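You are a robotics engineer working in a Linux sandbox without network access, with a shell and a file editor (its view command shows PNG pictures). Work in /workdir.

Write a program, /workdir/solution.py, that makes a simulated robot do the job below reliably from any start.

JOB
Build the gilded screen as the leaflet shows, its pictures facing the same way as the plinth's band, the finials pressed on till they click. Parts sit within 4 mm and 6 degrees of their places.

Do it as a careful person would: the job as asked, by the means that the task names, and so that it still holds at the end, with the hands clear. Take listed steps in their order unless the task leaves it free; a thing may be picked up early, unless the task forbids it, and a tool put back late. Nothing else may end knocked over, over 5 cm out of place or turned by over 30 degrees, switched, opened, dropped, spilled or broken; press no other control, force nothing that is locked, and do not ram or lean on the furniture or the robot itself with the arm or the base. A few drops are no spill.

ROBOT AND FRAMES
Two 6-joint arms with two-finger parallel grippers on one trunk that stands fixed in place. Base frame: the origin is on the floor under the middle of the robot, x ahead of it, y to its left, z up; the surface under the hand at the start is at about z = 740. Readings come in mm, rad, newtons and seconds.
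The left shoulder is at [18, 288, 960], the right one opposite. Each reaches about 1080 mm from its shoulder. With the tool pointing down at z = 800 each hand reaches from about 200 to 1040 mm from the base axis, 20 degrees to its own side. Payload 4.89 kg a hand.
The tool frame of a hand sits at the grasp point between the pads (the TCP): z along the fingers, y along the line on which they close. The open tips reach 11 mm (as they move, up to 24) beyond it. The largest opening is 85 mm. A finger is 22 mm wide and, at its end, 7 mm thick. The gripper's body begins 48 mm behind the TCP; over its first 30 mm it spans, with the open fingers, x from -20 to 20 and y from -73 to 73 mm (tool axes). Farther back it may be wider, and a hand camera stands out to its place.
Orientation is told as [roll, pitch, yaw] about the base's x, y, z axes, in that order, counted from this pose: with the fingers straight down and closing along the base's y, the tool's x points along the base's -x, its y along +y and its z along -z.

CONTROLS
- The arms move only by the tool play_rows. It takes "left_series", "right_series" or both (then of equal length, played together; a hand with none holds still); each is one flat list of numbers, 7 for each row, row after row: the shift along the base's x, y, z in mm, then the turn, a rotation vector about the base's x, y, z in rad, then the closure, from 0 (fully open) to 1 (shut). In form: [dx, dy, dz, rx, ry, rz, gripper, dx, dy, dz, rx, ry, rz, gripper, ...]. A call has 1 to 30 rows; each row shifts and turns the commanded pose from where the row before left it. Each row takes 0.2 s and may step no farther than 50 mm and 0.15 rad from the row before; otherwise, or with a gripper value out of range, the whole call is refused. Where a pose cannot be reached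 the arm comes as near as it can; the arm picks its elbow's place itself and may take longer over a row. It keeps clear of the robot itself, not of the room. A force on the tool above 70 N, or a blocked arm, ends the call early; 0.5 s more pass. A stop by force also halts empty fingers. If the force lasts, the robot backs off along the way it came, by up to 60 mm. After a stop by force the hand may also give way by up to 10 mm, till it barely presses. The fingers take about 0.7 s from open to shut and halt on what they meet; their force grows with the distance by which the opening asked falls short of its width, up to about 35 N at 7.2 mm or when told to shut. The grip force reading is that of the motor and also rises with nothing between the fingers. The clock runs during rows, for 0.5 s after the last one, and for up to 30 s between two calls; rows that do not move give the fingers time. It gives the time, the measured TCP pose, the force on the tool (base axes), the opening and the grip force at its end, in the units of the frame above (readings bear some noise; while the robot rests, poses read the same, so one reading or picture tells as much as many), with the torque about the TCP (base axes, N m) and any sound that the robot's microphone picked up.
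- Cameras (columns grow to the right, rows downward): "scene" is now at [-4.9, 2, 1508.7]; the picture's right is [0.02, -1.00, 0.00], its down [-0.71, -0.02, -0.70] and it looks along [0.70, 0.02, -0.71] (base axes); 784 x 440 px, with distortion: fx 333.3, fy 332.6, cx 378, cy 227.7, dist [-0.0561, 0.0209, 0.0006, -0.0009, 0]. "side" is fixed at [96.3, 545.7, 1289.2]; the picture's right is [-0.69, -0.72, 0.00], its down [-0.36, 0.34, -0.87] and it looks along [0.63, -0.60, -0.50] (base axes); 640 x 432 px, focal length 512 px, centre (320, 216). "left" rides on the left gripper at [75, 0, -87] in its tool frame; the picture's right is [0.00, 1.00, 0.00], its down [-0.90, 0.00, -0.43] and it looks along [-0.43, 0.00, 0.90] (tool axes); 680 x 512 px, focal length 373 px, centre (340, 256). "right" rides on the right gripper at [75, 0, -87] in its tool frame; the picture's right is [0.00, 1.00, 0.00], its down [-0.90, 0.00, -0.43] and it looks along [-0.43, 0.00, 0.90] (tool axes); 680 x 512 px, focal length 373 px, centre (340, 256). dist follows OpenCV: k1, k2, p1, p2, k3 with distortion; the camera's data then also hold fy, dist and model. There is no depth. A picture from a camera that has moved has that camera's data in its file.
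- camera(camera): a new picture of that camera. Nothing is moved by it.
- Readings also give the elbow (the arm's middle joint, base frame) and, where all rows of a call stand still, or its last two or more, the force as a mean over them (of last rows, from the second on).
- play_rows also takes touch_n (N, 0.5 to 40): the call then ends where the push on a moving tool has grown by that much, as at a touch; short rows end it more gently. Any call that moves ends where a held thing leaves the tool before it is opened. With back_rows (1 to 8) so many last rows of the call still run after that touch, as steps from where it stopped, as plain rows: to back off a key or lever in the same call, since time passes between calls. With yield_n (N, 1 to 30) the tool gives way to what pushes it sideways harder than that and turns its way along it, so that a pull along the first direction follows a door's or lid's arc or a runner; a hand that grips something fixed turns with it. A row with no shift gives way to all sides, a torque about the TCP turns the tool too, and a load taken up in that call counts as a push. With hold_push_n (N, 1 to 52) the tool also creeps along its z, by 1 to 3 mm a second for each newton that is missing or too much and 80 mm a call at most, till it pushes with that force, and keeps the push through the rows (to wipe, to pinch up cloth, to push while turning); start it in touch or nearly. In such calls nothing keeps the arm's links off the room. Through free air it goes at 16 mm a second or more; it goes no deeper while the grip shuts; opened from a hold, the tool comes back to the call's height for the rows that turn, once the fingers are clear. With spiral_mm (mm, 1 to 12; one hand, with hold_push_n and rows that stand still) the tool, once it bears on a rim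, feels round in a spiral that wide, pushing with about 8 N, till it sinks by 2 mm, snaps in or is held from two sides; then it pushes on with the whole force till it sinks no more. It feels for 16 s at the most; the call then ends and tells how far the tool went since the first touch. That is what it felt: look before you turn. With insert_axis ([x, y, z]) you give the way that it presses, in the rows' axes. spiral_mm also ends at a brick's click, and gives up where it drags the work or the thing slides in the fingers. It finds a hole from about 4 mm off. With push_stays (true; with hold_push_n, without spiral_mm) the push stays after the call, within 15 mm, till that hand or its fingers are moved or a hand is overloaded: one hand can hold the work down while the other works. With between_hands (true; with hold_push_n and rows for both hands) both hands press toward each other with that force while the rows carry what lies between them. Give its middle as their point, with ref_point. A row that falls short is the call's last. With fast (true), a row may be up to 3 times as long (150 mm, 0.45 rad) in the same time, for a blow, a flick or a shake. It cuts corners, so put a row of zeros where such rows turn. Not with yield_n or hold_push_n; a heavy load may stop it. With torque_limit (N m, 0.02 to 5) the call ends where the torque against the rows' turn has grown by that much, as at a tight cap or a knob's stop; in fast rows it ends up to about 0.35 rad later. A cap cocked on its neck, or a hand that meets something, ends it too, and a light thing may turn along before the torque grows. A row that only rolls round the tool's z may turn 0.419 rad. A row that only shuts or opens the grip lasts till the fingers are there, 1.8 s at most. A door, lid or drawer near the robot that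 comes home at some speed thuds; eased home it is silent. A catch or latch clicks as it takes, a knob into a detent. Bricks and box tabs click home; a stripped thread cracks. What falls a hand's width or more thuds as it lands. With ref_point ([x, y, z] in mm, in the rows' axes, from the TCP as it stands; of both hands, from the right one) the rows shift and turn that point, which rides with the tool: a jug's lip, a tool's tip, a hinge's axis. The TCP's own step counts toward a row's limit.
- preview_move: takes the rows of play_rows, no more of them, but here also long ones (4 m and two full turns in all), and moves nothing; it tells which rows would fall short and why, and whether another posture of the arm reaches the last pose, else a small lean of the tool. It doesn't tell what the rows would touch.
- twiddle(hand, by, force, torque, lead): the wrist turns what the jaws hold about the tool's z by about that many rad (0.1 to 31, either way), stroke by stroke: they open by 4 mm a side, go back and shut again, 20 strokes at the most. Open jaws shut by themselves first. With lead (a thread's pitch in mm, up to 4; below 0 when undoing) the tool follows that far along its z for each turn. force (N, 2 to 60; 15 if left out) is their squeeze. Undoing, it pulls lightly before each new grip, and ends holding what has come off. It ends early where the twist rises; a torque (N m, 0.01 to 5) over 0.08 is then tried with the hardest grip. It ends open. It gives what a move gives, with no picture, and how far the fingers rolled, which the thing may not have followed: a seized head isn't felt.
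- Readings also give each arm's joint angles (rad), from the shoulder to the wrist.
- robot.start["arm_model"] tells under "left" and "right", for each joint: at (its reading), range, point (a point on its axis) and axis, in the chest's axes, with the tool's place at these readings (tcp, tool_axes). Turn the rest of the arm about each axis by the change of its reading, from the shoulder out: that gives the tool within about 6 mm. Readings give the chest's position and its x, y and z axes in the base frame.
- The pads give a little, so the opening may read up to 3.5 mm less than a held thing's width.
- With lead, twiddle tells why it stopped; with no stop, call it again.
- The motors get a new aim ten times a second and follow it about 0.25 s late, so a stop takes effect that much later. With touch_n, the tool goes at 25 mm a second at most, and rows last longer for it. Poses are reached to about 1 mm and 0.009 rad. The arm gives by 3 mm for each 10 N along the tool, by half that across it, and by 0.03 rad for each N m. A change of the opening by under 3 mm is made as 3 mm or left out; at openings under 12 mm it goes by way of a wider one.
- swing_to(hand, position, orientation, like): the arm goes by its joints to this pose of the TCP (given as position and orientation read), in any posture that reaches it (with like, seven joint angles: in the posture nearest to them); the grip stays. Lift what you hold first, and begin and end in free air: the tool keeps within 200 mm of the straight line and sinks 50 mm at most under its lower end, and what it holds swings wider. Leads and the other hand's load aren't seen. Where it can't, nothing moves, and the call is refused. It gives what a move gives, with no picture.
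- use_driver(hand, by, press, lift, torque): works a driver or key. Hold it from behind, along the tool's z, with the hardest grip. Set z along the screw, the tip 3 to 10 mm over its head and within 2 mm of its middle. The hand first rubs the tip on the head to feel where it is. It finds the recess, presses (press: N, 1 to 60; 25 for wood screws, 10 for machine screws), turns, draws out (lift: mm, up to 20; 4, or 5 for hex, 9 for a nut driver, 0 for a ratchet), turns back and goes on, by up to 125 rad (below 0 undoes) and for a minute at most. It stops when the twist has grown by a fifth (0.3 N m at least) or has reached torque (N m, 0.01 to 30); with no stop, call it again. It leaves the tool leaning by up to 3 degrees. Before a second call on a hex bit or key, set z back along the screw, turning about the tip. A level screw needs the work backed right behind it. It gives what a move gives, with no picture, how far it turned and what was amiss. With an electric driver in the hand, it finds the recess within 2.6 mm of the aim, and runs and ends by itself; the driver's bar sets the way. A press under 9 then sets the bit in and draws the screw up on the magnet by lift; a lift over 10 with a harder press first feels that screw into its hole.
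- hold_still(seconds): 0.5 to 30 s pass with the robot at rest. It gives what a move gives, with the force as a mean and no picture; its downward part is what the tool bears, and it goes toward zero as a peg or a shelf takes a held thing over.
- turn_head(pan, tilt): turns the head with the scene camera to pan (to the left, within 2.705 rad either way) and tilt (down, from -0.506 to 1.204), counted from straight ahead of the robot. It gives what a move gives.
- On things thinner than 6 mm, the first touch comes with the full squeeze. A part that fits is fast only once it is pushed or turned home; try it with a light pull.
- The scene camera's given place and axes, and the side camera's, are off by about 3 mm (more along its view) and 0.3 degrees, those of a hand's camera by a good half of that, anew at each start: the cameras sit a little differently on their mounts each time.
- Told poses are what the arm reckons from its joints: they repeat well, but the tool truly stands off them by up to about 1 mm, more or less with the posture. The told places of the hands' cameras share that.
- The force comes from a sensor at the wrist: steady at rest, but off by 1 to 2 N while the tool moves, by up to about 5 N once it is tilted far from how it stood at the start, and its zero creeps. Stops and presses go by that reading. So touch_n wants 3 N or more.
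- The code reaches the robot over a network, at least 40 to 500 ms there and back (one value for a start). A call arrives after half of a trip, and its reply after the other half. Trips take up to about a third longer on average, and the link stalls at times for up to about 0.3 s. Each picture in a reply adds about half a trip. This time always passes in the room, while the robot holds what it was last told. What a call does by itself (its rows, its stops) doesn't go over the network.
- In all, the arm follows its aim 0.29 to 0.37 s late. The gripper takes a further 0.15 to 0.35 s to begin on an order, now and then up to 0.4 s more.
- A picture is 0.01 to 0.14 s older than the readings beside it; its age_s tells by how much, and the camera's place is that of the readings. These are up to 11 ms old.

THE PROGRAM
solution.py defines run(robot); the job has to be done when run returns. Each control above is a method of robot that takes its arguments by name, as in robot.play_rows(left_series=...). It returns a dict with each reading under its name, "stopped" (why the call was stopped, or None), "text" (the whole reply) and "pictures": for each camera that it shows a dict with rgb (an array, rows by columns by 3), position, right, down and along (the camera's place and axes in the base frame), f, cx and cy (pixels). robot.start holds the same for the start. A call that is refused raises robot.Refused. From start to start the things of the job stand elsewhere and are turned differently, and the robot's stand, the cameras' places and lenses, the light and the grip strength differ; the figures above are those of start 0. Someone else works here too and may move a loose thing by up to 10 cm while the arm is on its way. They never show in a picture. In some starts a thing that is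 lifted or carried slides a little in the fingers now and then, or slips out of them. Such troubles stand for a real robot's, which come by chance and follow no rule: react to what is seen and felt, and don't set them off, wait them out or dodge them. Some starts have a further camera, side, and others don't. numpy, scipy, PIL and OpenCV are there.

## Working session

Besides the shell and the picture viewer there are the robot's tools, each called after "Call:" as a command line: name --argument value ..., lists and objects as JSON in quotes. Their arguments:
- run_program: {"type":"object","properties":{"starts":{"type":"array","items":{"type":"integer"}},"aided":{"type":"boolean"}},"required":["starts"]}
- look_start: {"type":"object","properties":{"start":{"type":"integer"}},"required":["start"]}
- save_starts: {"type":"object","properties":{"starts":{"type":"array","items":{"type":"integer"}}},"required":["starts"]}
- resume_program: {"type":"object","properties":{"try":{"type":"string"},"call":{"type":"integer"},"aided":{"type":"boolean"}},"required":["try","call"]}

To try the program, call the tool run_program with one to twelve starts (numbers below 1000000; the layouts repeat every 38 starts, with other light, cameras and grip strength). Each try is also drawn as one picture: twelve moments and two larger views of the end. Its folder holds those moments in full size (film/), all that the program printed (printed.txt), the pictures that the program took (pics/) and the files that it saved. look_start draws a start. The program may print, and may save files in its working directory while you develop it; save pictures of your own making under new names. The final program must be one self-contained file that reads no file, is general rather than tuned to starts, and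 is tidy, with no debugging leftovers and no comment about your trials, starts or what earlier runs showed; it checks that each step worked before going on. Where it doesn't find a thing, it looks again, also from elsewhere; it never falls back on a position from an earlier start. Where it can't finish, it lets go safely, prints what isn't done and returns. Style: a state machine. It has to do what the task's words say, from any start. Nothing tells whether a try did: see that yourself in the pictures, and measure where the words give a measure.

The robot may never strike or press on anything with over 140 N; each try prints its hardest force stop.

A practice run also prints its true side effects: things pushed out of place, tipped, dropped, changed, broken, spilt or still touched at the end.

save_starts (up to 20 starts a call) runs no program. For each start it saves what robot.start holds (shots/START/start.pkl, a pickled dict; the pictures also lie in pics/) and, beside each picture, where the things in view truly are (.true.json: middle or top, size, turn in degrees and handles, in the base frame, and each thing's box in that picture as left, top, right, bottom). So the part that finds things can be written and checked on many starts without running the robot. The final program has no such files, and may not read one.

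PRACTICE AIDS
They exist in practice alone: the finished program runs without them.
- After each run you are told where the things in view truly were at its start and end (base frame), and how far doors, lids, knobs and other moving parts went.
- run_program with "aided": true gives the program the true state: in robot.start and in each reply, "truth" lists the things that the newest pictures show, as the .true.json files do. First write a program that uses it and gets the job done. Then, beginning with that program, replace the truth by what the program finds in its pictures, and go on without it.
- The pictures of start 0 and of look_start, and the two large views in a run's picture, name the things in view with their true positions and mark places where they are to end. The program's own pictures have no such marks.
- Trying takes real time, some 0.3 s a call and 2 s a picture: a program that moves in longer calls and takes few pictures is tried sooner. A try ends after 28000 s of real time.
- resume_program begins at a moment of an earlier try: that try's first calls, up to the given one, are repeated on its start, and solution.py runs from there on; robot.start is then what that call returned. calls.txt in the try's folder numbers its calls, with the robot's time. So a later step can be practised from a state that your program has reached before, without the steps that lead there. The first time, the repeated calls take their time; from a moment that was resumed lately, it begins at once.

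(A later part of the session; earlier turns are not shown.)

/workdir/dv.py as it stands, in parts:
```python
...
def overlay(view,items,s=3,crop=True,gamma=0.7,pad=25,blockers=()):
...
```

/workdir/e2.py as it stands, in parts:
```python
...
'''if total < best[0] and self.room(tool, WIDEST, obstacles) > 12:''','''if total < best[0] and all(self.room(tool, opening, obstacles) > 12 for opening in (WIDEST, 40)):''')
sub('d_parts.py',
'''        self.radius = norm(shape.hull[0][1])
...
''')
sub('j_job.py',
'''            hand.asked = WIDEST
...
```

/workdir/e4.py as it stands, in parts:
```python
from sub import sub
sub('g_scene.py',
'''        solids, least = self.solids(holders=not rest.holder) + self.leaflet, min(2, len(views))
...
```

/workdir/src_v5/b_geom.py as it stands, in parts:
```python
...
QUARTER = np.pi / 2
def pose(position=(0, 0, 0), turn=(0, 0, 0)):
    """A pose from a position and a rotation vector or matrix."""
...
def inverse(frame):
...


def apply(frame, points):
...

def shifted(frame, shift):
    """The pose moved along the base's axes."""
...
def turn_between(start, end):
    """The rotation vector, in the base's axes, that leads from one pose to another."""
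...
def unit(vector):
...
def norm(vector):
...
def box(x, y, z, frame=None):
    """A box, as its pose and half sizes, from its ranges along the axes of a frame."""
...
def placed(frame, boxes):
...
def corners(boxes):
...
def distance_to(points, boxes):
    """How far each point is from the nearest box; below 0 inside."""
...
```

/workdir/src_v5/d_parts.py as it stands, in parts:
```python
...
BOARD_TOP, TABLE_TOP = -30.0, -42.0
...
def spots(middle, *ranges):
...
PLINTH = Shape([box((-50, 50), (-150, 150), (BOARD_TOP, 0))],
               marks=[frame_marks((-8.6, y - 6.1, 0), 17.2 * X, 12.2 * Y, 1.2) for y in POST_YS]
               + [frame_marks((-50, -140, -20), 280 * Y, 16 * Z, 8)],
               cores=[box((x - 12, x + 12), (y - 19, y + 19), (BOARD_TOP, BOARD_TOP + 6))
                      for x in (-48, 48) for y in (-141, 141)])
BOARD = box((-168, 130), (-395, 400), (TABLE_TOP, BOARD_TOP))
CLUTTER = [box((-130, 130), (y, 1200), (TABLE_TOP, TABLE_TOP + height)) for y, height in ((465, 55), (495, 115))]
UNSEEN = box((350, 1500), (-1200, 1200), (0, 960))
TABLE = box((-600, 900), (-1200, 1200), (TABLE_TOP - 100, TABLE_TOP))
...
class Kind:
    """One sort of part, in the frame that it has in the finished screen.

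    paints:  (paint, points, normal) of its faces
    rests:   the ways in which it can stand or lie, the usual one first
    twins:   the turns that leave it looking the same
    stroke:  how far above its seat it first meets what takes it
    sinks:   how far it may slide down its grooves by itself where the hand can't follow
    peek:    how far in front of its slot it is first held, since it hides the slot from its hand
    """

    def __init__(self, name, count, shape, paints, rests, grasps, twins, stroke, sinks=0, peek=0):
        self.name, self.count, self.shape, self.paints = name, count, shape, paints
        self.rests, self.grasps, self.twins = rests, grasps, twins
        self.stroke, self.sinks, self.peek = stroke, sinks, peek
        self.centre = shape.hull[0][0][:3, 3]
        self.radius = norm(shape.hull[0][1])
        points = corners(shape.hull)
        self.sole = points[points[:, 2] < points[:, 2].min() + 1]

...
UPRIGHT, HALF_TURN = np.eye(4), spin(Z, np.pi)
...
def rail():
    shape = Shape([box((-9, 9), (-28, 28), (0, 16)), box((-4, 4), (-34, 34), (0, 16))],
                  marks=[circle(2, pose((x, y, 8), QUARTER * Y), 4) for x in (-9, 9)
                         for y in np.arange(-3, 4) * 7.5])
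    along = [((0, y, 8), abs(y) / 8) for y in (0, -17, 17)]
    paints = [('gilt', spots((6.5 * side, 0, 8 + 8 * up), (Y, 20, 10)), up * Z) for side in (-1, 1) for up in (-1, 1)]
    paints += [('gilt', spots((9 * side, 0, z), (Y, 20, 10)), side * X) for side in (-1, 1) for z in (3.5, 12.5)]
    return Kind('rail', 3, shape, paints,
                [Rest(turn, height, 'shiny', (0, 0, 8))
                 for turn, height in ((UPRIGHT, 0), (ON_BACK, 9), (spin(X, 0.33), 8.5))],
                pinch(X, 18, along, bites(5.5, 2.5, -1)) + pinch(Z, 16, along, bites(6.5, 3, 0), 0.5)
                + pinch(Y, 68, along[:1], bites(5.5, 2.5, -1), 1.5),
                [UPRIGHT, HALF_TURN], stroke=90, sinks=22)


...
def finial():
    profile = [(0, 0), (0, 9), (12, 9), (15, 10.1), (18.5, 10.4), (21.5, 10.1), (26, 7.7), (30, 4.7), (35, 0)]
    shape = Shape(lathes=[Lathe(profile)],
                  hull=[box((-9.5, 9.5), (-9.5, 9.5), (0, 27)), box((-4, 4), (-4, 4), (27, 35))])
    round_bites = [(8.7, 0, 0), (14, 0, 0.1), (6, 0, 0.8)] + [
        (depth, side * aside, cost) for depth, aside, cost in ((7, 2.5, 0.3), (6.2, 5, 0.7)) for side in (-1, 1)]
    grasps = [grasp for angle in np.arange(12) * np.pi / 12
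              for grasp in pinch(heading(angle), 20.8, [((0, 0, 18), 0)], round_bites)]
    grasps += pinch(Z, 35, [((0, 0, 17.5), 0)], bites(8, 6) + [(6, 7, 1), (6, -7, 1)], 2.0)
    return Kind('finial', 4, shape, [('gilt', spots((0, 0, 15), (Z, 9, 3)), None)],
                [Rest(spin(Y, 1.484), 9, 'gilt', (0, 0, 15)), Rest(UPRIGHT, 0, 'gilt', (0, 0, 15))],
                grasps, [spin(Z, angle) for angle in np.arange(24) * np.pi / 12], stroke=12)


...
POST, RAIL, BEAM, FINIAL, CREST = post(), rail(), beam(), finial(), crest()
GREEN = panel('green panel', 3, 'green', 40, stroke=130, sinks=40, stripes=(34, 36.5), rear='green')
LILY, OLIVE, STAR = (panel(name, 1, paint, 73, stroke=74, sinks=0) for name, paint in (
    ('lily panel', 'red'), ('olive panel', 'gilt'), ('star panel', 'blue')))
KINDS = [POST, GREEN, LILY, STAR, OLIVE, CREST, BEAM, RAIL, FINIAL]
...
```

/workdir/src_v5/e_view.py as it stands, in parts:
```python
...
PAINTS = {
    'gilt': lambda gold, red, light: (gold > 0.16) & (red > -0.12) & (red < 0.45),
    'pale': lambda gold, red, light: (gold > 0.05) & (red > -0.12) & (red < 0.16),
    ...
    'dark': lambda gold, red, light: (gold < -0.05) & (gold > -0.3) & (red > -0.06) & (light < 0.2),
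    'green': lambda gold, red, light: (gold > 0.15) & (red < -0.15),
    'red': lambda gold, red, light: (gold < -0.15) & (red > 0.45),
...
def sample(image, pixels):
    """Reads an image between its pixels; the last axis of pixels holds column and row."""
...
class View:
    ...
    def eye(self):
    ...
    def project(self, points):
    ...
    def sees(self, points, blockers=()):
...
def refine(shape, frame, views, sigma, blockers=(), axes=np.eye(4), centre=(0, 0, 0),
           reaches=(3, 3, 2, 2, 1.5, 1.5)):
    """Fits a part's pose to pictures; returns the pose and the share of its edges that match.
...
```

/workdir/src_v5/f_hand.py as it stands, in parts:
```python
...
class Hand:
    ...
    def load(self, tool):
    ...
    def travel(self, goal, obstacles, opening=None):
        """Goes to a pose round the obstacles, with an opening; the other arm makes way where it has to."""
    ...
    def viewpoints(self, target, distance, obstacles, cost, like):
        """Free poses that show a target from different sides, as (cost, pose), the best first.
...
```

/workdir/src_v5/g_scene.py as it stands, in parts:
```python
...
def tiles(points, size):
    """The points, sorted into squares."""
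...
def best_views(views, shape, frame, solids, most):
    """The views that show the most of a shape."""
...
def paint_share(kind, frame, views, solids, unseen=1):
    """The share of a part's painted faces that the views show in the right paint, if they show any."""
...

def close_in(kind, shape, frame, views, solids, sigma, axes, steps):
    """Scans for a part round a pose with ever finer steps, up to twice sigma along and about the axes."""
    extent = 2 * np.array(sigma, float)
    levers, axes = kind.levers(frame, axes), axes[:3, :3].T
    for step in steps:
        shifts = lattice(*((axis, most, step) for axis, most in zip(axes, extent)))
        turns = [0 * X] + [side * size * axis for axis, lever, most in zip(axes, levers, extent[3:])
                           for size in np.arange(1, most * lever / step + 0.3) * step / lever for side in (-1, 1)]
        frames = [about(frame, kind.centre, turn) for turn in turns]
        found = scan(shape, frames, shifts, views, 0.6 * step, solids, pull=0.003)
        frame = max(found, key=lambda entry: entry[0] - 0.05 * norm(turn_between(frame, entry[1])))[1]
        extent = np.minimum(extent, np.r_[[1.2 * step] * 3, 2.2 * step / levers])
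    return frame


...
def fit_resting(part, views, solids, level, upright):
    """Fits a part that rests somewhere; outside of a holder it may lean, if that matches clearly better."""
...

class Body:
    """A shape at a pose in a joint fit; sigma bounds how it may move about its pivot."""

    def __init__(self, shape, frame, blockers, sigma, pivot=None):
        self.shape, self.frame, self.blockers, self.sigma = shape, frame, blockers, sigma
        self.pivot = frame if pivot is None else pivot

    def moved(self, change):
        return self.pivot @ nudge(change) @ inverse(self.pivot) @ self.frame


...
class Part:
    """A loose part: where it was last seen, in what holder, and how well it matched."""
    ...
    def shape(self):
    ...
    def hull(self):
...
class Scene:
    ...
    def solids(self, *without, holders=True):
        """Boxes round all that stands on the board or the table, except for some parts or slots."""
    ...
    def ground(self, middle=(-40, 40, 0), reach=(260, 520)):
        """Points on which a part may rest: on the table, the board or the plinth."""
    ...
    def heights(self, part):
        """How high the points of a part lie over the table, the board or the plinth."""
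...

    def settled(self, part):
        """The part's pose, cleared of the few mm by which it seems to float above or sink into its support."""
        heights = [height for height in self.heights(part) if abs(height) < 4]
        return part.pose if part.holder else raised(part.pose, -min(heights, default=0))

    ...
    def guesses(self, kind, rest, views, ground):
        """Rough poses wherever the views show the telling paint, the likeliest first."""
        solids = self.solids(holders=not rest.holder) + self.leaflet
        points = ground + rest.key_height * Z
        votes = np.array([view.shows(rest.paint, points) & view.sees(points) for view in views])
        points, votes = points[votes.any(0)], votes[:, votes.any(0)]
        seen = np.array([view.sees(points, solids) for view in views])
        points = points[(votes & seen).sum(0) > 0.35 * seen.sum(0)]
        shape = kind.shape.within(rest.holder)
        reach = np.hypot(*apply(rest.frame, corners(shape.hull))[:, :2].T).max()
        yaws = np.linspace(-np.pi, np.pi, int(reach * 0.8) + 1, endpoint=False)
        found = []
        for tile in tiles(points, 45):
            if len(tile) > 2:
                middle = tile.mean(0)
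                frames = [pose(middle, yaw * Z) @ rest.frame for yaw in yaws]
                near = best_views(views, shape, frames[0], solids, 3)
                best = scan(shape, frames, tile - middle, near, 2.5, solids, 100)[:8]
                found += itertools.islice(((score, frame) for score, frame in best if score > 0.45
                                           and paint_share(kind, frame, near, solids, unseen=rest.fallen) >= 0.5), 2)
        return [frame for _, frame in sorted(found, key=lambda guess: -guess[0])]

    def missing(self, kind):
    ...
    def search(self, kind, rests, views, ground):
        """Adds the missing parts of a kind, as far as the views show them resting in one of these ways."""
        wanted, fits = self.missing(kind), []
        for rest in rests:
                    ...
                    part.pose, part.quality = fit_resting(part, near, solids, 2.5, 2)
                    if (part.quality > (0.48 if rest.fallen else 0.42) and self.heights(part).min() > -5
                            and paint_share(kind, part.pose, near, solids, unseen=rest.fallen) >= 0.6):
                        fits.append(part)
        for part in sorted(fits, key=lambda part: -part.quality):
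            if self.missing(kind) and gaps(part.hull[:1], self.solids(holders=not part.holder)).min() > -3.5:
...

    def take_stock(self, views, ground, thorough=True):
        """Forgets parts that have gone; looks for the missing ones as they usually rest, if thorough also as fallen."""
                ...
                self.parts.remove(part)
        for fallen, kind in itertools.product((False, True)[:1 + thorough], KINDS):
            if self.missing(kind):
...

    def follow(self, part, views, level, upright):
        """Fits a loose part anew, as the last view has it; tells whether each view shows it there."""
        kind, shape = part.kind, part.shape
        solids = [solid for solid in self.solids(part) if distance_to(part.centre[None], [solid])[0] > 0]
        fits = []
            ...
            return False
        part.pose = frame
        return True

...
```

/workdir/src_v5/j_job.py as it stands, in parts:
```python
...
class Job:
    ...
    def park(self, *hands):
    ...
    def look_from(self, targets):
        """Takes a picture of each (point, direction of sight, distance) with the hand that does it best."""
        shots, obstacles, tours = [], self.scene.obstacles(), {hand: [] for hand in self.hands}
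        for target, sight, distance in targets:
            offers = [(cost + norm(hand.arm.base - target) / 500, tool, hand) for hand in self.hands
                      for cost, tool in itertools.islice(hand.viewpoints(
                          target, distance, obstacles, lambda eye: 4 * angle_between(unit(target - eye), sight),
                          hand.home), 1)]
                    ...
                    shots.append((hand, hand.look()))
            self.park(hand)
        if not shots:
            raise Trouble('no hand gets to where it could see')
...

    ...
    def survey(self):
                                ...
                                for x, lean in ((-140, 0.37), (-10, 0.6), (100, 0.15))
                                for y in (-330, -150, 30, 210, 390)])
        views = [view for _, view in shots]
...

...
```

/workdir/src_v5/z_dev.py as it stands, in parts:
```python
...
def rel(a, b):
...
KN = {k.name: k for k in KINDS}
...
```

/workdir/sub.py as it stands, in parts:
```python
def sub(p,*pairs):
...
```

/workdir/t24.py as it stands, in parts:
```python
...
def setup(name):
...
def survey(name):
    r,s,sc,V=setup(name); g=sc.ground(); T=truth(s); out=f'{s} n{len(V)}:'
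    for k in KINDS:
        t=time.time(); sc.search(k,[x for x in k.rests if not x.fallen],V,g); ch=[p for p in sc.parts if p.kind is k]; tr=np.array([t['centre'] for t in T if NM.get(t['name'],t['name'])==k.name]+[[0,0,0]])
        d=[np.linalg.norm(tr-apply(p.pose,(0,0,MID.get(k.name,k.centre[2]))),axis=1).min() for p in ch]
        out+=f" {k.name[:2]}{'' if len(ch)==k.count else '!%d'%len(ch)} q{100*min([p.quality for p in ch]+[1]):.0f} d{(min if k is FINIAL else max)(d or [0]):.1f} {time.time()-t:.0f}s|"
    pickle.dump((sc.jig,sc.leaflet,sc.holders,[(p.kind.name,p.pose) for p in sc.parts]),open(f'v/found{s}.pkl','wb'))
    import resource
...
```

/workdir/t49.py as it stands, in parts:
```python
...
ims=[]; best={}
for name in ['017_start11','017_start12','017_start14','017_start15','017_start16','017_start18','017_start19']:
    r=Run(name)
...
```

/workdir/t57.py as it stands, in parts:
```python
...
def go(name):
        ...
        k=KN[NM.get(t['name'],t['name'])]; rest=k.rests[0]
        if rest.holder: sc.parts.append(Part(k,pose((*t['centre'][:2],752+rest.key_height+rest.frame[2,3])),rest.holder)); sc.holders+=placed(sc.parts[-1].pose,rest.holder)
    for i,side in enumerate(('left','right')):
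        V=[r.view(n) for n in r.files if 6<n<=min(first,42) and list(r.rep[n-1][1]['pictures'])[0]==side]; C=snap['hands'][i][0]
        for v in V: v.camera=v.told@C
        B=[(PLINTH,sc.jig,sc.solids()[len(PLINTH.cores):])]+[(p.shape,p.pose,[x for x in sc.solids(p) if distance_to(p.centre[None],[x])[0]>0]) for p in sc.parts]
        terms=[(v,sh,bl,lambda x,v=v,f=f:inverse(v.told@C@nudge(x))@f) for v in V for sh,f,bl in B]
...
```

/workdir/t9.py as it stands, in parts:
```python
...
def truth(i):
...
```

View /workdir/v/o.png

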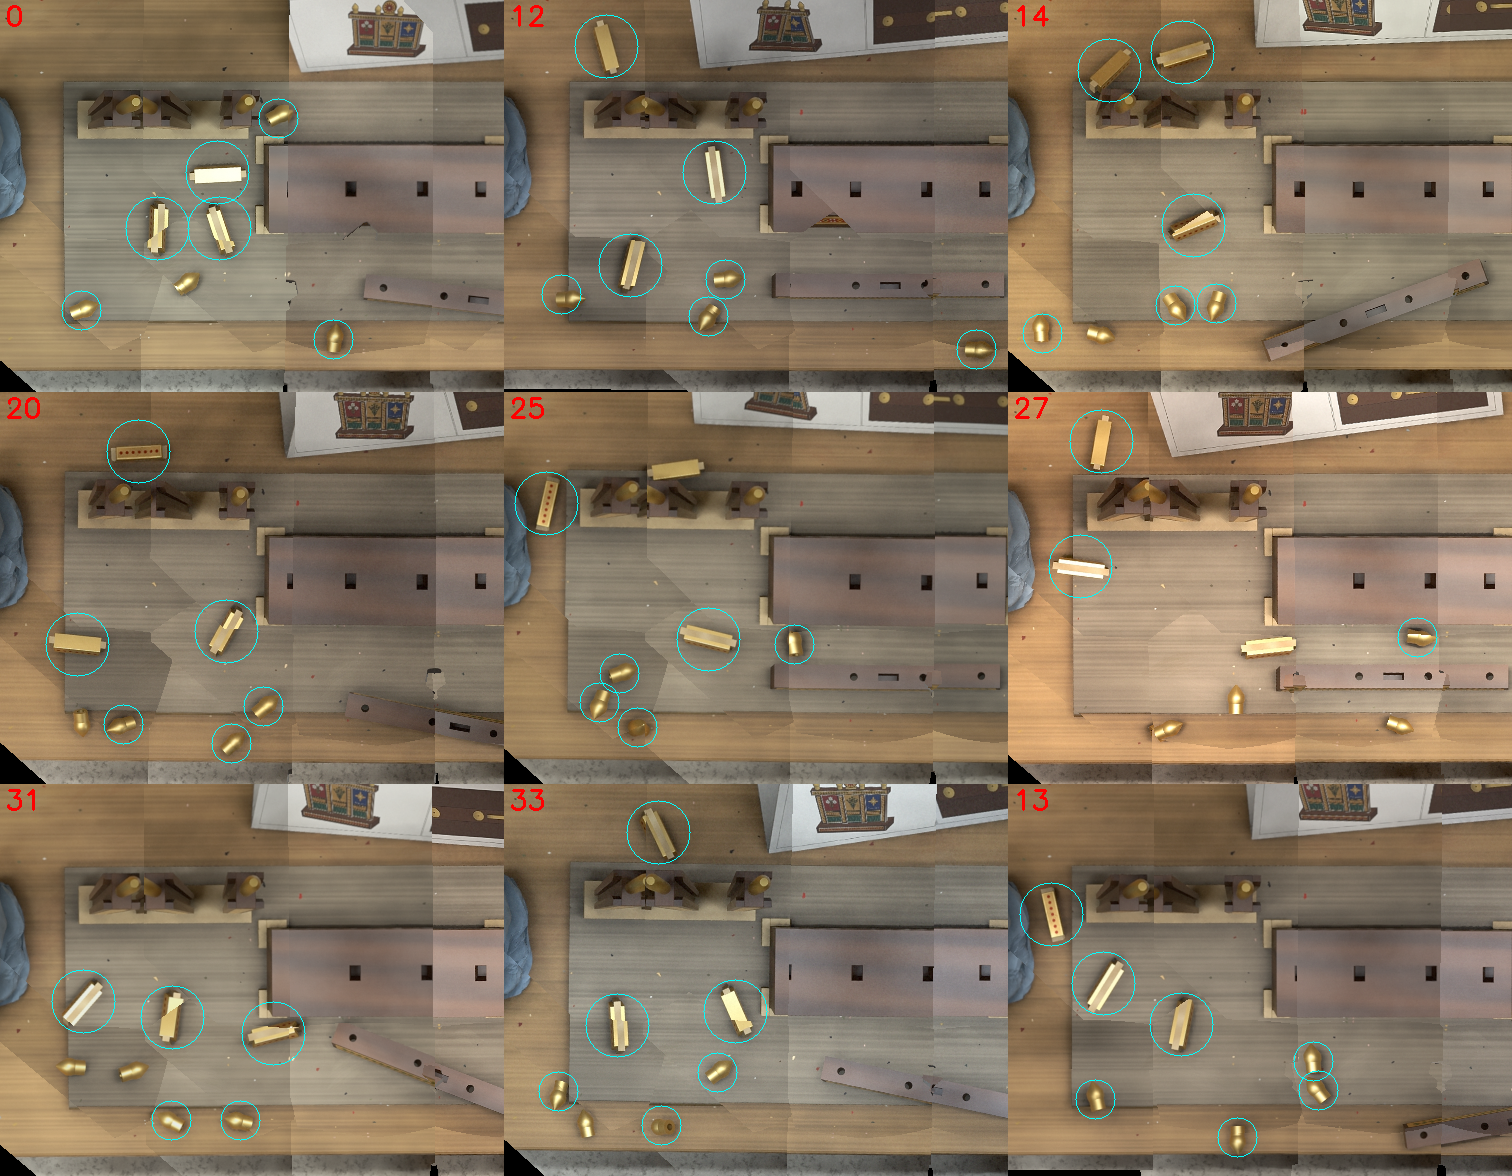

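```bash
cd /workdir && export OMP_NUM_THREADS=1 && cat > t65.py <<'E'
from t24 import *
C=[('019_start76',FINIAL,-125,247),('017_start14',FINIAL,-188,367),('018_start58',FINIAL,-183,378),('018_start63',RAIL,132,265),('018_start27',RAIL,-88,155),('018_start27',FINIAL,-157,196),('018_start27',FINIAL,-193,281),('018_start27',FINIAL,-187,-8),('019_start107',FINIAL,-125,392),('019_start107',FINIAL,-130,316),('019_start109',FINIAL,-196,377),('017_start12',FINIAL,-143,400)]
def go(c):
    name,k,x,y=c; r,s,sc,V=setup(name); jig,_,sc.holders,parts=pickle.load(open(f'v/found{s}.pkl','rb'))
    sc.parts=[Part(KN[n],f,KN[n].rests[0].holder) for n,f in parts if KINDS.index(KN[n])<KINDS.index(k)]
    g=sc.ground((x,y,0),(24,24)); out=f'{s} {k.name}:'; so=sc.solids()
    for rest in k.rests[:1+2*(k is RAIL)]:
        G=sc.guesses(k,rest,V,g); out+=f' [{len(G)}]'
        for f in G[:2]:
            p=Part(k,f); near=best_views(V,k.shape,f,so,4); p.pose,q=fit_resting(p,near,so,2.5,2)
            each=[refine(k.shape,p.pose,[v],[.7]*3+[1e-3]*3,so,reaches=(3,2,1.5))[1] for v in near]
            out+=f" {apply(inverse(sc.jig),p.centre).round().astype(int)} q{q:.2f} {np.round(each,2)} p{paint_share(k,p.pose,near,so,0):.2f} h{sc.heights(p).min():.0f}"
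    P=apply(sc.jig,spots((x,y,-32 if x<-168 else -20),(X,3,3),(Y,3,3)))
    out+='\n     tints '+' '.join(str(np.median(sample(v.tint,v.project(P))-v.neutral,0).round(2)) for v in V if v.sees(P,so).all())
    return out
from multiprocessing import Pool
for o in Pool(2).imap(go,C): print(o)
E
python t65.py
```

```text
multiprocessing.pool.RemoteTraceback: 
"""
Traceback (most recent call last):
  File "/workdir/t65.py", line 5, in go
    sc.parts=[Part(KN[n],f,KN[n].rests[0].holder) for n,f in parts if KINDS.index(KN[n])<KINDS.index(k)]
                                                                                         ~~~~~~~~~~~^^^
ValueError: <dv.Kind object at 0x7f480c945150> is not in list
"""

The above exception was the direct cause of the following exception:

Traceback (most recent call last):
  File "/workdir/t65.py", line 17, in <module>
    for o in Pool(2).imap(go,C): print(o)
             ~~~~~~~~~~~~^^^^^^
ValueError: <dv.Kind object at 0x7f480c945150> is not in list
```

```bash
cd /workdir && export OMP_NUM_THREADS=1 && sed -i "s/,FINIAL,/,'finial',/g; s/,RAIL,/,'rail',/g; s/name,k,x,y=c;/name,k,x,y=c; k=KN[k];/" t65.py && python t65.py
```

```text
0 finial: [4] [-126  248  -19] q0.65 [0.82 0.82 0.81 0.79] p0.57 h1 [-126  248  -20] q0.73 [0.83 0.82 0.8  0.82] p0.71 h-0
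     tints [0.23 0.01 0.43] [0.28 0.01 0.48] [0.28 0.02 0.45] [0.24 0.03 0.39] [ 0.19 -0.01  0.57]
14 finial: [4] [-186  366  -36] q0.77 [0.77] p0.57 h-5 [-186  366  -34] q0.78 [0.78] p0.57 h-4
     tints [0.29 0.01 0.35]
20 finial: [2] [-179  378  -33] q0.73 [0.73] p1.00 h-6 [-179  378  -34] q0.75 [0.75] p1.00 h-8
     tints [0.3  0.06 0.37]
25 rail: [4] [134 265 -26] q0.55 [0.53 0.73 0.5 ] p0.81 h-6 [136 265 -36] q0.65 [0.64 0.83 0.38] p0.95 h-16 [4] [134 265 -31] q0.37 [0.29 0.41 0.45] p0.94 h-10 [131 270 -22] q0.35 [0.28 0.4  0.45] p1.00 h-1 [4] [134 267 -27] q0.55 [0.59 0.84 0.33] p0.81 h-9 [135 266 -30] q0.62 [0.76 0.57 0.34] p0.86 h-18
     tints [0.3  0.08 0.07] [0.33 0.09 0.25] [0.31 0.09 0.31]
27 rail: [2] [-90 156 -21] q0.53 [0.57 0.64 0.72 0.7 ] p0.53 h1 [-90 156 -21] q0.53 [0.56 0.65 0.72 0.7 ] p0.53 h1 [0] [2] [-91 155 -19] q0.41 [0.48 0.37 0.42 0.41] p0.54 h-6 [-89 155 -19] q0.40 [0.4  0.39 0.39 0.45] p0.65 h-5
     tints [ 0.22 -0.09  0.36] [ 0.26 -0.15  0.39] [ 0.19 -0.1   0.37] [ 0.17 -0.09  0.35] [ 0.23 -0.17  0.41] [ 0.1  -0.09  0.47] [ 0.2  -0.13  0.47] [ 0.16 -0.04  0.43]
27 finial: [3] [-155  194  -19] q0.34 [0.26 0.28 0.41] p0.71 h1 [-154  196  -19] q0.35 [0.3  0.34 0.37] p0.52 h1
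     tints [ 0.29 -0.1   0.32] [ 0.1  -0.16  0.45] [ 0.23 -0.    0.27]
27 finial: [2] [-192  284  -34] q0.68 [0.81 0.74 0.74] p0.19 h-2 [-192  284  -34] q0.67 [0.75 0.81 0.74] p0.19 h-2
     tints [ 0.32 -0.01  0.17] [ 0.3  -0.06  0.32] [ 0.31 -0.05  0.3 ]
27 finial: [4] [-186   -8  -31] q0.69 [0.75 0.77 0.76 0.77] p0.29 h0 [-186   -8  -31] q0.69 [0.75 0.77 0.76 0.77] p0.29 h0
     tints [ 0.23 -0.08  0.33] [0.3  0.02 0.32] [0.27 0.02 0.29] [ 0.22 -0.03  0.37]
31 finial: [8] [-124  389  -20] q0.72 [0.69 0.75 0.73] p0.43 h-0 [-125  389  -20] q0.72 [0.68 0.75 0.73] p0.43 h-0
     tints [ 0.22 -0.01  0.43] [0.29 0.03 0.21] [ 0.14 -0.06  0.46]
31 finial: [2] [-130  318  -19] q0.69 [0.68 0.73 0.76 0.27] p0.52 h-0 [-130  318  -19] q0.69 [0.68 0.73 0.76 0.27] p0.52 h-0
     tints [ 0.18 -0.05  0.55] [0.28 0.03 0.25] [ 0.19 -0.04  0.42] [0.33 0.09 0.13]
33 finial: [2] [-195  377  -37] q0.79 [0.79] p0.57 h-6 [-190  378  -35] q0.34 [0.34] p0.71 h-6
     tints [0.27 0.04 0.43]
12 finial: [3] [-142  400  -29] q0.76 [0.76] p1.00 h-9 [-142  400  -32] q0.70 [0.7] p1.00 h-11
     tints [0.32 0.12 0.  ]
```

```bash
cd /workdir && export OMP_NUM_THREADS=1 && cat > e5.py <<'E'
from sub import sub
sub('e_view.py',"(gold > 0.16) & (red > -0.12) & (red < 0.45)","(gold > 0.16) & (red > -0.22) & (red < 0.45)",
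 "(gold > 0.15) & (red < -0.15)","(gold > 0.15) & (red < -0.2)")
sub('d_parts.py',"BOARD = box((-168, 130), (-395, 400), (TABLE_TOP, BOARD_TOP))\n",
 "BOARD = box((-168, 130), (-395, 400), (TABLE_TOP - 100, BOARD_TOP))\nUNSEEN_POSTS = box((40, 130), (-395, 400), (BOARD_TOP, 160))\n",
 "paints = [('gilt', spots((6.5 * side, 0, 8 + 8 * up), (Y, 20, 10)), up * Z) for side in (-1, 1) for up in (-1, 1)]",
 "paints = [('shiny', spots((6.5 * side, 0, 8 + 8 * up), (Y, 20, 10)), up * Z) for side in (-1, 1) for up in (-1, 1)]",
 "paints += [('gilt', spots((9 * side, 0, z), (Y, 20, 10)), side * X) for side in (-1, 1) for z in (3.5, 12.5)]",
 "paints += [('shiny', spots((9 * side, 0, z), (Y, 20, 10)), side * X) for side in (-1, 1) for z in (3.5, 12.5)]",
 "[UPRIGHT, HALF_TURN], stroke=90, sinks=22)","[UPRIGHT, HALF_TURN], stroke=90, sinks=22, mix_up=QUARTER * Y)",
 "[('gilt', spots((0, 0, 15), (Z, 9, 3)), None)],","[('shiny', spots((0, 0, 15), (Z, 8, 8), (X, 4, 4), (Y, 4, 4)), None)],",
 "np.arange(24) * np.pi / 12], stroke=12)","np.arange(24) * np.pi / 12], stroke=12, mix_up=np.pi * X)",
 "    peek:    how far in front of its slot it is first held, since it hides the slot from its hand\n",
 "    peek:    how far in front of its slot it is first held, since it hides the slot from its hand\n    mix_up:  a turn about its centre after which it looks much the same from afar\n",
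 "stroke, sinks=0, peek=0):","stroke, sinks=0, peek=0, mix_up=None):",
 "        points = corners(shape.hull)\n",
 "        self.lookalikes = [UPRIGHT] + ([] if mix_up is None else [pose(self.centre, mix_up) @ pose(-self.centre)])\n        points = corners(shape.hull)\n")
sub('g_scene.py',
 '''def close_in(kind''','''def convincing(kind, quality, paint):
    """Whether edges and paint together show a part; a small one matches by chance more easily."""
    return paint > 0.15 and quality > 0.32 + 3 / kind.radius + 0.45 * max(0.7 - paint, 0)


def close_in(kind''',
 '''class Body:''','''def triangulate(part, views, solids, reach):
    """The part where the last view shows it, and the views shifted by the few mm by which they miss it."""
    frames = [fit_resting(part, [view], solids, reach, 3)[0] for view in views]
    centres = [apply(frame, part.kind.centre) for frame in frames]
    sights = [unit(centre - view.eye) for centre, view in zip(centres, views)]
    across = [np.eye(3) - np.outer(sight, sight) for sight in sights]
    depth = (sum(sights[-1] @ flat @ (centre - centres[-1]) for flat, centre in zip(across, centres))
             / (sights[-1] @ sum(across) @ sights[-1] + 0.02))
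    part, views = Part(part.kind, shifted(frames[-1], depth * sights[-1]), part.holder), list(map(copy.copy, views))
    for view, flat, centre in zip(views, across, centres):
        miss = flat @ (part.centre - centre)
        if norm(miss) < 6:
            view.camera = shifted(view.camera, miss)
    return part, views


def fit_each(part, views, solids, level, upright):
    """Fits a resting part; returns how well the worst view matches, and the pose as the last view has it."""
    frame, _ = fit_resting(part, views, solids, level, upright)
    frames, matches = zip(*(refine(part.shape, frame, [view], [0.7] * 3 + [1e-3] * 3, solids, reaches=(3, 2, 1.5))
                            for view in views))
    return min(matches), frames[-1]


class Body:''',
 '''                    if (part.quality > (0.48 if rest.fallen else 0.42) and self.heights(part).min() > -5
                            and paint_share(kind, part.pose, near, solids, unseen=rest.fallen) >= 0.6):
''','''                    paint = paint_share(kind, part.pose, near, solids, unseen=rest.fallen)
                    if (paint > 0.45 and convincing(kind, part.quality - 0.1 * rest.fallen, paint)
                            and self.sunk(part) < (5 if rest.fallen else 12)):
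''',
 '''    def settled(self''','''    def sunk(self, part):
        """How deep a part seems to reach into the table, the board or the plinth."""
        points = apply(inverse(self.jig) @ part.pose, part.kind.shape.points)
        return -distance_to(points, [TABLE, BOARD, PLINTH.hull[0]]).min()

    def settled(self''')
s=open('src/g_scene.py').read(); a=s.index("        kind, shape = part.kind, part.shape\n        solids = [solid for"); b=s.index("        part.pose = frame\n        return True")
s=s[:a]+'''        kind = part.kind
        solids = [solid for solid in self.solids(part) if distance_to(part.centre[None], [solid])[0] > 0]
        rivals = [Part(kind, part.pose @ turn, part.holder) for turn in kind.lookalikes]
        fits = [fit_each(rival, views, solids, level, upright) for rival in rivals]
        if max(quality for quality, _ in fits) < 0.55:
            fits += [fit_each(*triangulate(rival, views, solids, 2.5 * level), solids, 1.2, 1.2) for rival in rivals]
        part.quality, frame = max(fits, key=lambda fit: fit[0])
        if not convincing(kind, part.quality + 0.04, paint_share(kind, frame, views, solids)):
            return False
'''+s[b:]
open('src/g_scene.py','w').write(s)
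sub('j_job.py','''        shots, obstacles, tours = [], self.scene.obstacles(), {hand: [] for hand in self.hands}
''','''        scene, shots, tours = self.scene, [], {hand: [] for hand in self.hands}
        obstacles = scene.obstacles() + placed(scene.jig, [UNSEEN_POSTS] if scene.missing(POST) else [])
''','''            offers = [(cost + norm(hand.arm.base - target) / 500, tool, hand) for hand in self.hands
                      for cost, tool in itertools.islice(hand.viewpoints(
                          target, distance, obstacles,''','''            offers = [(cost + norm(hand.arm.base - target) / 500 + farther / 100, tool, hand)
                      for hand in self.hands for farther in (0, 25)
                      for cost, tool in itertools.islice(hand.viewpoints(
                          target, distance + farther, obstacles,''',
 '''            self.park(hand)
        if not shots''','''            hand.travel(hand.home, obstacles)
        if not shots''',
 "for y in (-330, -150, 30, 210, 390)])","for y in (-350, -180, -10, 150, 300, 440)])")
E
python e5.py && cat cases.py | head -40 && (timeout 560 python t24.py 019_start76 019_start79 019_start80 016_start6 017_start12 017_start14 018_start58 018_start63 018_start27 019_start107 019_start109 019_start89 017_start17 016_start9 017_start16 018_start23 2>&1 | sed 's/ [0-9]*MB//' | cut -c1-220)
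```

```text
"""measure() cases from a recorded run's log"""
from rp import *
import re,ast
def cases(name):
    r=Run(name); out=[]; state=None; cams=[]; plan=None
    for l in open(r.dir+'/log.txt'):
        if l[0].isupper(): state=l.split()[0]; cams=[]
        m=re.match(r'   #(\d+) (\w+)',l)
        if m: cams=cams+[int(m[1])] if m[2]=='camera' else []
        m=re.match(r'  plan (.*) (-?[\d.]+) cost .*?\] (\[\(.*)',l)
        if m:
            leg=ast.literal_eval(m[3])[-1]; k=KN[m[1]]
            if leg[2] is not None:
                plan=(k,float(m[2]),leg[0],[g for g in k.grasps if abs(g.width-leg[1])<.1 and np.abs(g.tool[:3,3]-leg[3]).max()<.11 and np.abs(g.tool[:3,2]-leg[4]).max()<.011])
        if l.startswith('  measure') and plan: out.append((state,cams,plan,l.strip())); cams=[]
    return r,out
def setup(r,c):
    state,cams,(k,y,side,gs),line=c
    j=r.job(cams[0]); s=j.scene; hand=j.hands[side=='right']
    slot=[x for st in s.steps for x in st if x.kind is k and abs(x.seat[1,3]-y)<1][0]; seat=s.jig@slot.seat
    views=[r.view(n) for n in cams]
    _,g,tw=min(((apart(pose(turn=(hand.tool@inverse(g.tool))[:3,:3]),pose(turn=(seat@tw)[:3,:3])),g,tw) for g in gs for tw in k.twins),key=lambda e:e[0])
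    if state=='ALIGN': return s,(views,slot,hand.tool@inverse(g.tool),[k.slack(1),k.slack(3)],hand.tool),tw
    slot.filled=True
    return s,(views,slot,seat@tw,[[.3,.3,h,.01,.01,.01] for h in (1.5,k.stroke/2)]),tw
0 n15: po q55 d1.8 5s| gr q56 d2.0 1s| li q44 d1.7 1s| st q51 d1.5 1s| ol q57 d0.9 2s| cr q64 d3.1 2s| be q66 d0.8 5s| ra q55 d2.1 10s| fi q52 d1.1 3s|
3 n15: po q62 d3.2 5s| gr q57 d0.7 1s| li q42 d2.3 1s| st q50 d2.2 1s| ol q59 d1.2 3s| cr q62 d0.7 2s| be q69 d0.4 5s| ra q48 d2.8 8s| fi q56 d2.9 4s|
4 n15: po q63 d2.3 5s| gr!2 q44 d1.5 1s| li q47 d1.6 1s| st!0 q100 d0.0 1s| ol q54 d1.3 2s| cr q55 d1.0 2s| be q59 d2.5 6s| ra q66 d1.5 8s| fi q51 d1.8 4s|
6 n15: po q58 d1.1 5s| gr q51 d1.4 1s| li q41 d20.8 1s| st q49 d1.5 1s| ol q54 d0.2 2s| cr q57 d0.6 2s| be q64 d1.2 6s| ra q67 d1.4 9s| fi q71 d0.5 4s|
12 n15: po q57 d1.9 6s| gr q62 d1.0 1s| li q52 d1.6 1s| st q58 d1.7 1s| ol q66 d1.8 3s| cr q62 d1.2 3s| be q55 d1.9 6s| ra q57 d1.1 8s| fi q66 d8.0 3s|
14 n15: po q47 d3.0 5s| gr q64 d7.4 1s| li q55 d1.7 1s| st q59 d1.2 1s| ol q72 d1.5 2s| cr q73 d2.0 2s| be q75 d1.0 6s| ra q64 d2.3 7s| fi q60 d0.3 3s|
20 n15: po q53 d2.7 5s| gr q70 d1.7 1s| li q56 d1.9 1s| st q62 d2.3 1s| ol q65 d2.3 2s| cr q67 d1.7 2s| be q60 d1.9 6s| ra q54 d1.6 8s| fi q75 d2.1 3s|
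25 n15: po q51 d1.6 5s| gr q57 d4.9 1s| li q49 d4.8 1s| st q52 d4.4 1s| ol q58 d4.8 2s| cr q60 d4.8 3s| be q61 d1.1 6s| ra q58 d7.1 10s| fi q57 d0.6 4s|
27 n15: po q61 d1.3 5s| gr q69 d1.2 1s| li q60 d1.8 1s| st q64 d1.4 1s| ol q67 d1.6 2s| cr q67 d0.8 3s| be q82 d1.1 7s| ra q53 d2.0 9s| fi q62 d4.9 4s|
31 n15: po q45 d5.8 5s| gr q75 d2.9 1s| li q60 d2.9 1s| st q65 d3.1 1s| ol q67 d2.7 2s| cr q74 d3.3 2s| be q51 d2.0 6s| ra q48 d3.2 9s| fi q69 d1.8 4s|
33 n15: po q56 d1.1 5s| gr q67 d2.6 1s| li q53 d2.0 1s| st q59 d2.7 1s| ol q62 d2.4 2s| cr q72 d3.2 3s| be q53 d2.4 6s| ra q53 d2.0 7s| fi q60 d1.0 2s|
13 n15: po q52 d2.5 5s| gr q70 d0.6 1s| li q55 d1.4 0s| st q59 d1.1 1s| ol q63 d1.1 2s| cr q67 d2.2 2s| be q56 d1.6 6s| ra q49 d2.3 8s| fi q64 d6.4 3s|
17 n15: po q62 d2.1 5s| gr q58 d1.1 1s| li q48 d21.8 1s| st q50 d1.1 1s| ol q57 d1.1 2s| cr q64 d3.1 2s| be q60 d2.2 7s| ra q55 d3.1 9s| fi q63 d2.5 4s|
9 n15: po q58 d1.5 5s| gr q54 d1.4 1s| li q44 d0.8 1s| st q50 d1.3 1s| ol q54 d0.9 2s| cr q65 d2.3 2s| be q74 d0.7 5s| ra q67 d7.0 9s| fi q70 d1.8 3s|
16 n15: po q58 d2.4 5s| gr q67 d0.6 1s| li q45 d1.7 1s| st q59 d0.9 1s| ol q67 d0.8 3s| cr q66 d0.5 3s| be q69 d0.5 6s| ra q57 d10.1 9s| fi q55 d1.4 4s|
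23 n15: po q59 d3.3 5s| gr q61 d1.2 1s| li q44 d1.7 1s| st q48 d1.5 1s| ol q61 d1.2 3s| cr q62 d2.1 3s| be q61 d1.1 6s| ra q57 d4.7 9s| fi q58 d1.7 4s|
```

```bash
cd /workdir && export OMP_NUM_THREADS=1 && cat > t66.py <<'E'
from t24 import *
ims=[]
for name,kn in (('019_start80','star panel'),('016_start6','lily panel'),('017_start17','lily panel')):
    r,s,sc,V=setup(name); jig,_,sc.holders,parts=pickle.load(open(f'v/found{s}.pkl','rb')); k=KN[kn]
    allp=[Part(KN[n],f,KN[n].rests[0].holder) for n,f in parts]
    sc.parts=[p for p in allp if KINDS.index(p.kind)<KINDS.index(k)]
    t=[t for t in truth(s) if t['name']==kn][0]; f=pose(np.array(t['centre'])-k.centre); p=Part(k,f,k.rests[0].holder); so=sc.solids(holders=False)
    near=best_views(V,k.shape,f,so,4); F,q=fit_resting(p,near,so,2.5,2); print(s,'true fit',round(q,2),paint_share(k,F,near,so,0),rel(f,F).round(1),[rel(f,x.pose).round(1) for x in allp if x.kind is k],[rel(f,g).round(0) for g in sc.guesses(k,k.rests[0],V,sc.ground())[:4]])
    row=[]
    for v in near:
        im=overlay(v,[(p.shape,F)]+[(x.shape,x.pose) for x in allp if x.kind is k],s=3,pad=40); c=min(330/im.shape[0],380/im.shape[1]); im=cv2.resize(im,None,fx=c,fy=c); row.append(np.pad(im,((0,330-im.shape[0]),(0,380-im.shape[1]),(0,0))))
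    ims.append(np.hstack(row+[0*row[0]]*(4-len(row))))
cv2.imwrite('v/o.png',np.vstack(ims))
E
python t66.py
```

```text
4 true fit 0.44 0.6666666666666666 [ 0.5  0.5  0.3 -0.  -0.  -0.7] [] [array([-2.,  1.,  1.,  0.,  0., -4.]), array([ -2.,   1.,   1.,   0.,   0., -11.]), array([ 4.,  1.,  1.,  0.,  0., -4.]), array([  1.,   1.,   1.,   0.,   0., -11.])]
6 true fit 0.38 1.0 [ 0.4  0.6  0.9  0.  -0.   0. ] [array([-20.7,  -1.4,   1.3,  -0. ,   0. ,  35.7])] [array([-1., -2.,  1.,  0.,  0.,  4.]), array([-1.,  0.,  1.,  0.,  0., -4.]), array([-10.,   7.,   1.,   0.,   0.,   4.]), array([-7.,  6.,  1.,  0.,  0., -4.])]
17 true fit 0.41 1.0 [-0.3 -0.1  1.6  0.   0.   0.6] [array([-21.6,  -1.6,   2. ,   0. ,  -0. ,  35.7])] [array([-0., -1., -1.,  0.,  0.,  4.]), array([-3.,  0., -1.,  0.,  0., 11.]), array([-3.,  2., -1.,  0.,  0.,  4.]), array([-3.,  2., -1.,  0.,  0., -4.])]
```

View /workdir/v/o.png

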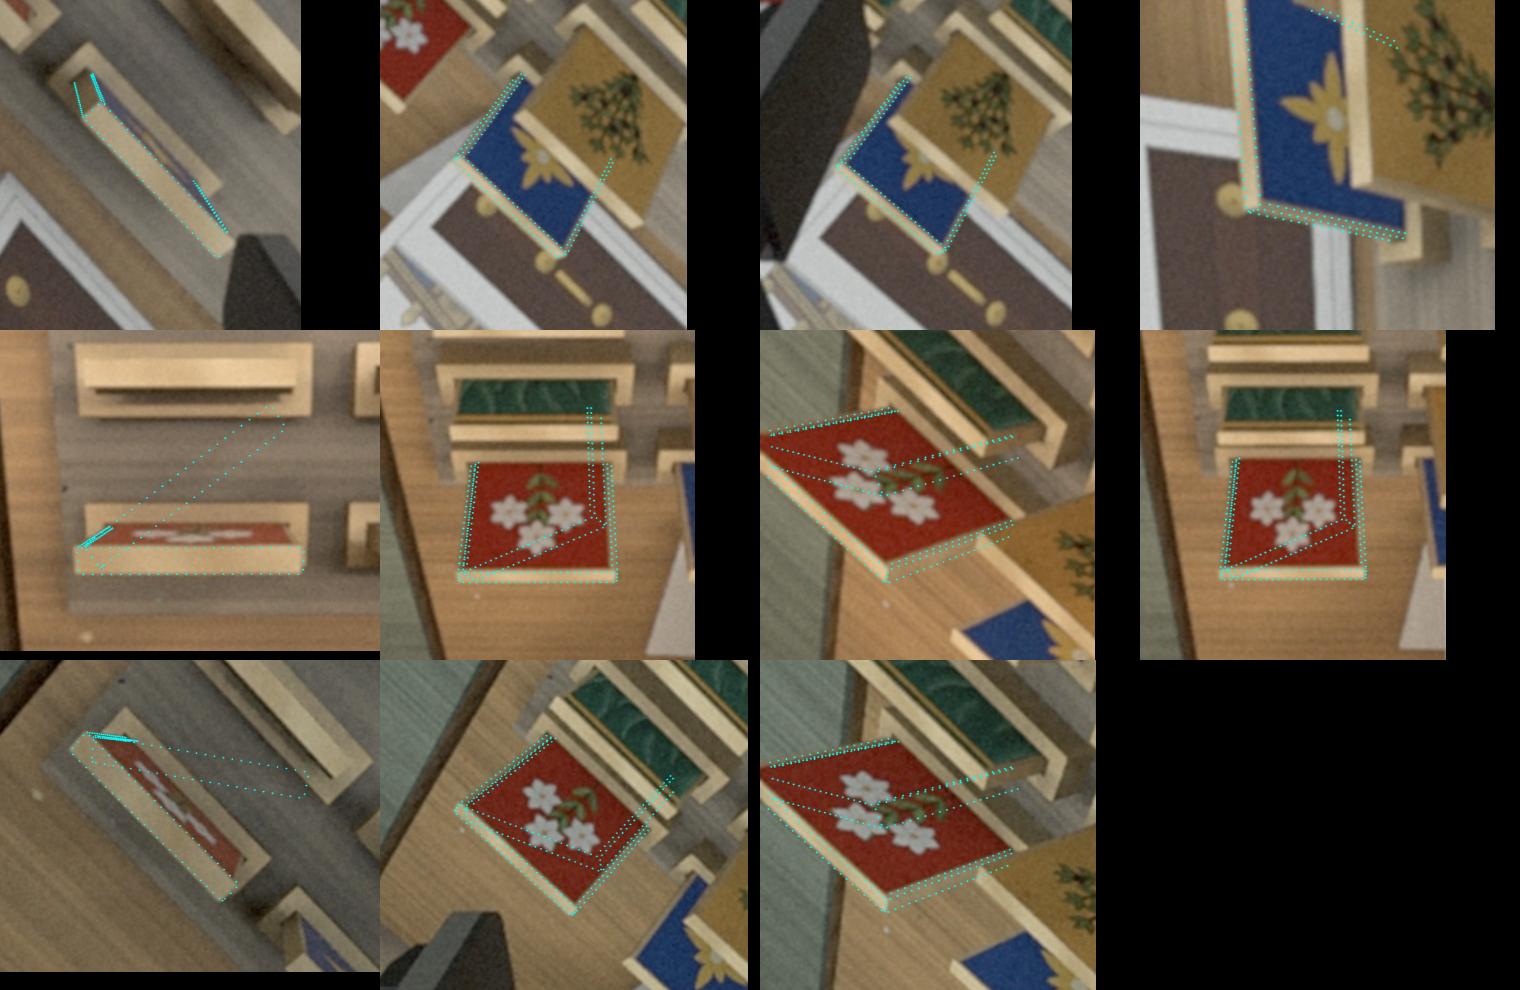

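```bash
cd /workdir && export OMP_NUM_THREADS=1 && cat > e5.py <<'E'
from sub import sub
sub('g_scene.py','''        found = []
        for tile in tiles(points, 45):''','''        if rest.holder:
            # The holders stand square to the plinth.
            yaws = turn_between(UPRIGHT, self.jig)[2] + np.arange(4) * QUARTER
        found = []
        for tile in tiles(points, 45):''',
"itertools.product((False, True)[:1 + thorough], KINDS):","itertools.product((False, False, True)[:2 + thorough], KINDS):",
"sorted(fits, key=lambda part: -part.quality):","sorted(fits, key=lambda part: -part.quality):")
sub('/workdir/t24.py',"    for k in KINDS:\n        t=time.time(); sc.search(k,[x for x in k.rests if not x.fallen],V,g); ch=","    t=time.time(); sc.take_stock(V,g,False); out+=f' {time.time()-t:.0f}s'\n    for k in KINDS:\n        ch=",
" {time.time()-t:.0f}s|\"\n","|\"\n")
E
python e5.py; cat > t67.py <<'E'
from t24 import *
def go(name):
    r,s,sc,V=setup(name); jig,_,sc.holders,parts=pickle.load(open(f'v/found{s}.pkl','rb'))
    sc.parts=[Part(KN[n],f,KN[n].rests[0].holder) for n,f in parts]; out=f'{s}'
    for k in (GREEN,OLIVE,CREST):
      T=[]
      for p in sc.parts:
        if p.kind is k:
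            P=apply(p.pose,k.paints[0][1])
            for v in V:
                ok=v.sees(P,sc.solids(p))&(unit(v.eye-P)@-p.pose[:3,0]>.2)
                T+=list((sample(v.tint,v.project(P))-v.neutral)[ok])
      out+=f' {k.name[:2]} '+' '.join(str(x) for x in np.percentile(np.array(T)[:,:2],(15,50,85),axis=0).T.round(2))
    return out
from multiprocessing import Pool
for o in Pool(2).imap(go,'019_start80 016_start6 017_start17 018_start27 019_start104 018_start21 019_start76 019_start79'.split()): print(o)
E
python t67.py
```

```text
multiprocessing.pool.RemoteTraceback: 
"""
Traceback (most recent call last):
  File "/workdir/t67.py", line 13, in go
    out+=f' {k.name[:2]} '+' '.join(str(x) for x in np.percentile(np.array(T)[:,:2],(15,50,85),axis=0).T.round(2))
                                                                  ~~~~~~~~~~~^^^^^^
IndexError: too many indices for array: array is 1-dimensional, but 2 were indexed
"""

The above exception was the direct cause of the following exception:

Traceback (most recent call last):
  File "/workdir/t67.py", line 16, in <module>
    for o in Pool(2).imap(go,'019_start80 016_start6 017_start17 018_start27 019_start104 018_start21 019_start76 019_start79'.split()): print(o)
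             ~~~~~~~~~~~~^^^^^^^^^^^^^^^^^^^^^^^^^^^^^^^^^^^^^^^^^^^^^^^^^^^^^^^^^^^^^^^^^^^^^^^^^^^^^^^^^^^^^^^^^^^^^^^^^^^^^^^^^^^^^^
IndexError: too many indices for array: array is 1-dimensional, but 2 were indexed
```

```bash
cd /workdir && export OMP_NUM_THREADS=1 && sed -i 's/(unit(v.eye-P)@-p.pose\[:3,0\]>.2)/(abs(unit(v.eye-P)@p.pose[:3,0])>.2)/' t67.py && python t67.py;  python t24.py 019_start80 016_start6 017_start17 019_start79 | cut -c1-200
```

```text
4 gr [0.39 0.53 0.59] [-0.58 -0.51 -0.3 ] ol [0.32 0.34 0.36] [0.21 0.22 0.23] cr [0.26 0.31 0.33] [0.12 0.21 0.32]
6 gr [0.48 0.52 0.58] [-0.57 -0.5  -0.38] ol [0.33 0.35 0.37] [0.22 0.23 0.24] cr [0.25 0.32 0.35] [0.13 0.21 0.3 ]
17 gr [0.11 0.55 0.62] [-0.6  -0.51  0.04] ol [0.33 0.35 0.37] [0.21 0.23 0.24] cr [0.25 0.31 0.34] [0.14 0.2  0.36]
27 gr [0.14 0.49 0.53] [-0.52 -0.46 -0.06] ol [0.31 0.33 0.34] [0.22 0.24 0.25] cr [0.14 0.32 0.34] [0.11 0.22 0.41]
28 gr [0.13 0.57 0.61] [-0.61 -0.54  0.01] ol [0.32 0.33 0.35] [0.21 0.22 0.23] cr [0.12 0.31 0.34] [0.12 0.19 0.43]
21 gr [0.14 0.58 0.61] [-0.6  -0.55  0.01] ol [0.33 0.34 0.36] [0.2  0.21 0.22] cr [0.04 0.3  0.35] [0.12 0.2  0.43]
0 gr [0.1  0.5  0.56] [-0.56 -0.45  0.03] ol [0.31 0.33 0.35] [0.23 0.23 0.25] cr [0.18 0.32 0.35] [0.13 0.21 0.36]
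3 gr [0.45 0.54 0.58] [-0.56 -0.49 -0.36] ol [0.34 0.35 0.36] [0.22 0.22 0.24] cr [0.24 0.31 0.34] [0.13 0.21 0.33]
4 n15: 24s po q59 d2.3| gr q47 d1.5| li q46 d1.7| st q44 d0.7| ol q54 d1.2| cr q55 d1.0| be q59 d2.5| ra q66 d1.5| fi q51 d1.8| 294MB
6 n15: 25s po q58 d1.1| gr q51 d1.4| li q38 d13.4| st q49 d1.5| ol q53 d0.4| cr q57 d0.6| be q64 d1.2| ra q67 d1.4| fi q71 d0.5| 292MB
17 n15: 24s po q62 d2.1| gr q59 d0.9| li q43 d1.5| st q50 d1.1| ol q57 d1.1| cr q64 d3.2| be q60 d2.2| ra q55 d3.1| fi q63 d2.5| 294MB
3 n15: 25s po q62 d2.8| gr q57 d0.7| li q42 d2.1| st q50 d2.2| ol q59 d1.2| cr q62 d0.7| be q69 d0.4| ra q48 d2.8| fi q56 d2.9| 293MB
```

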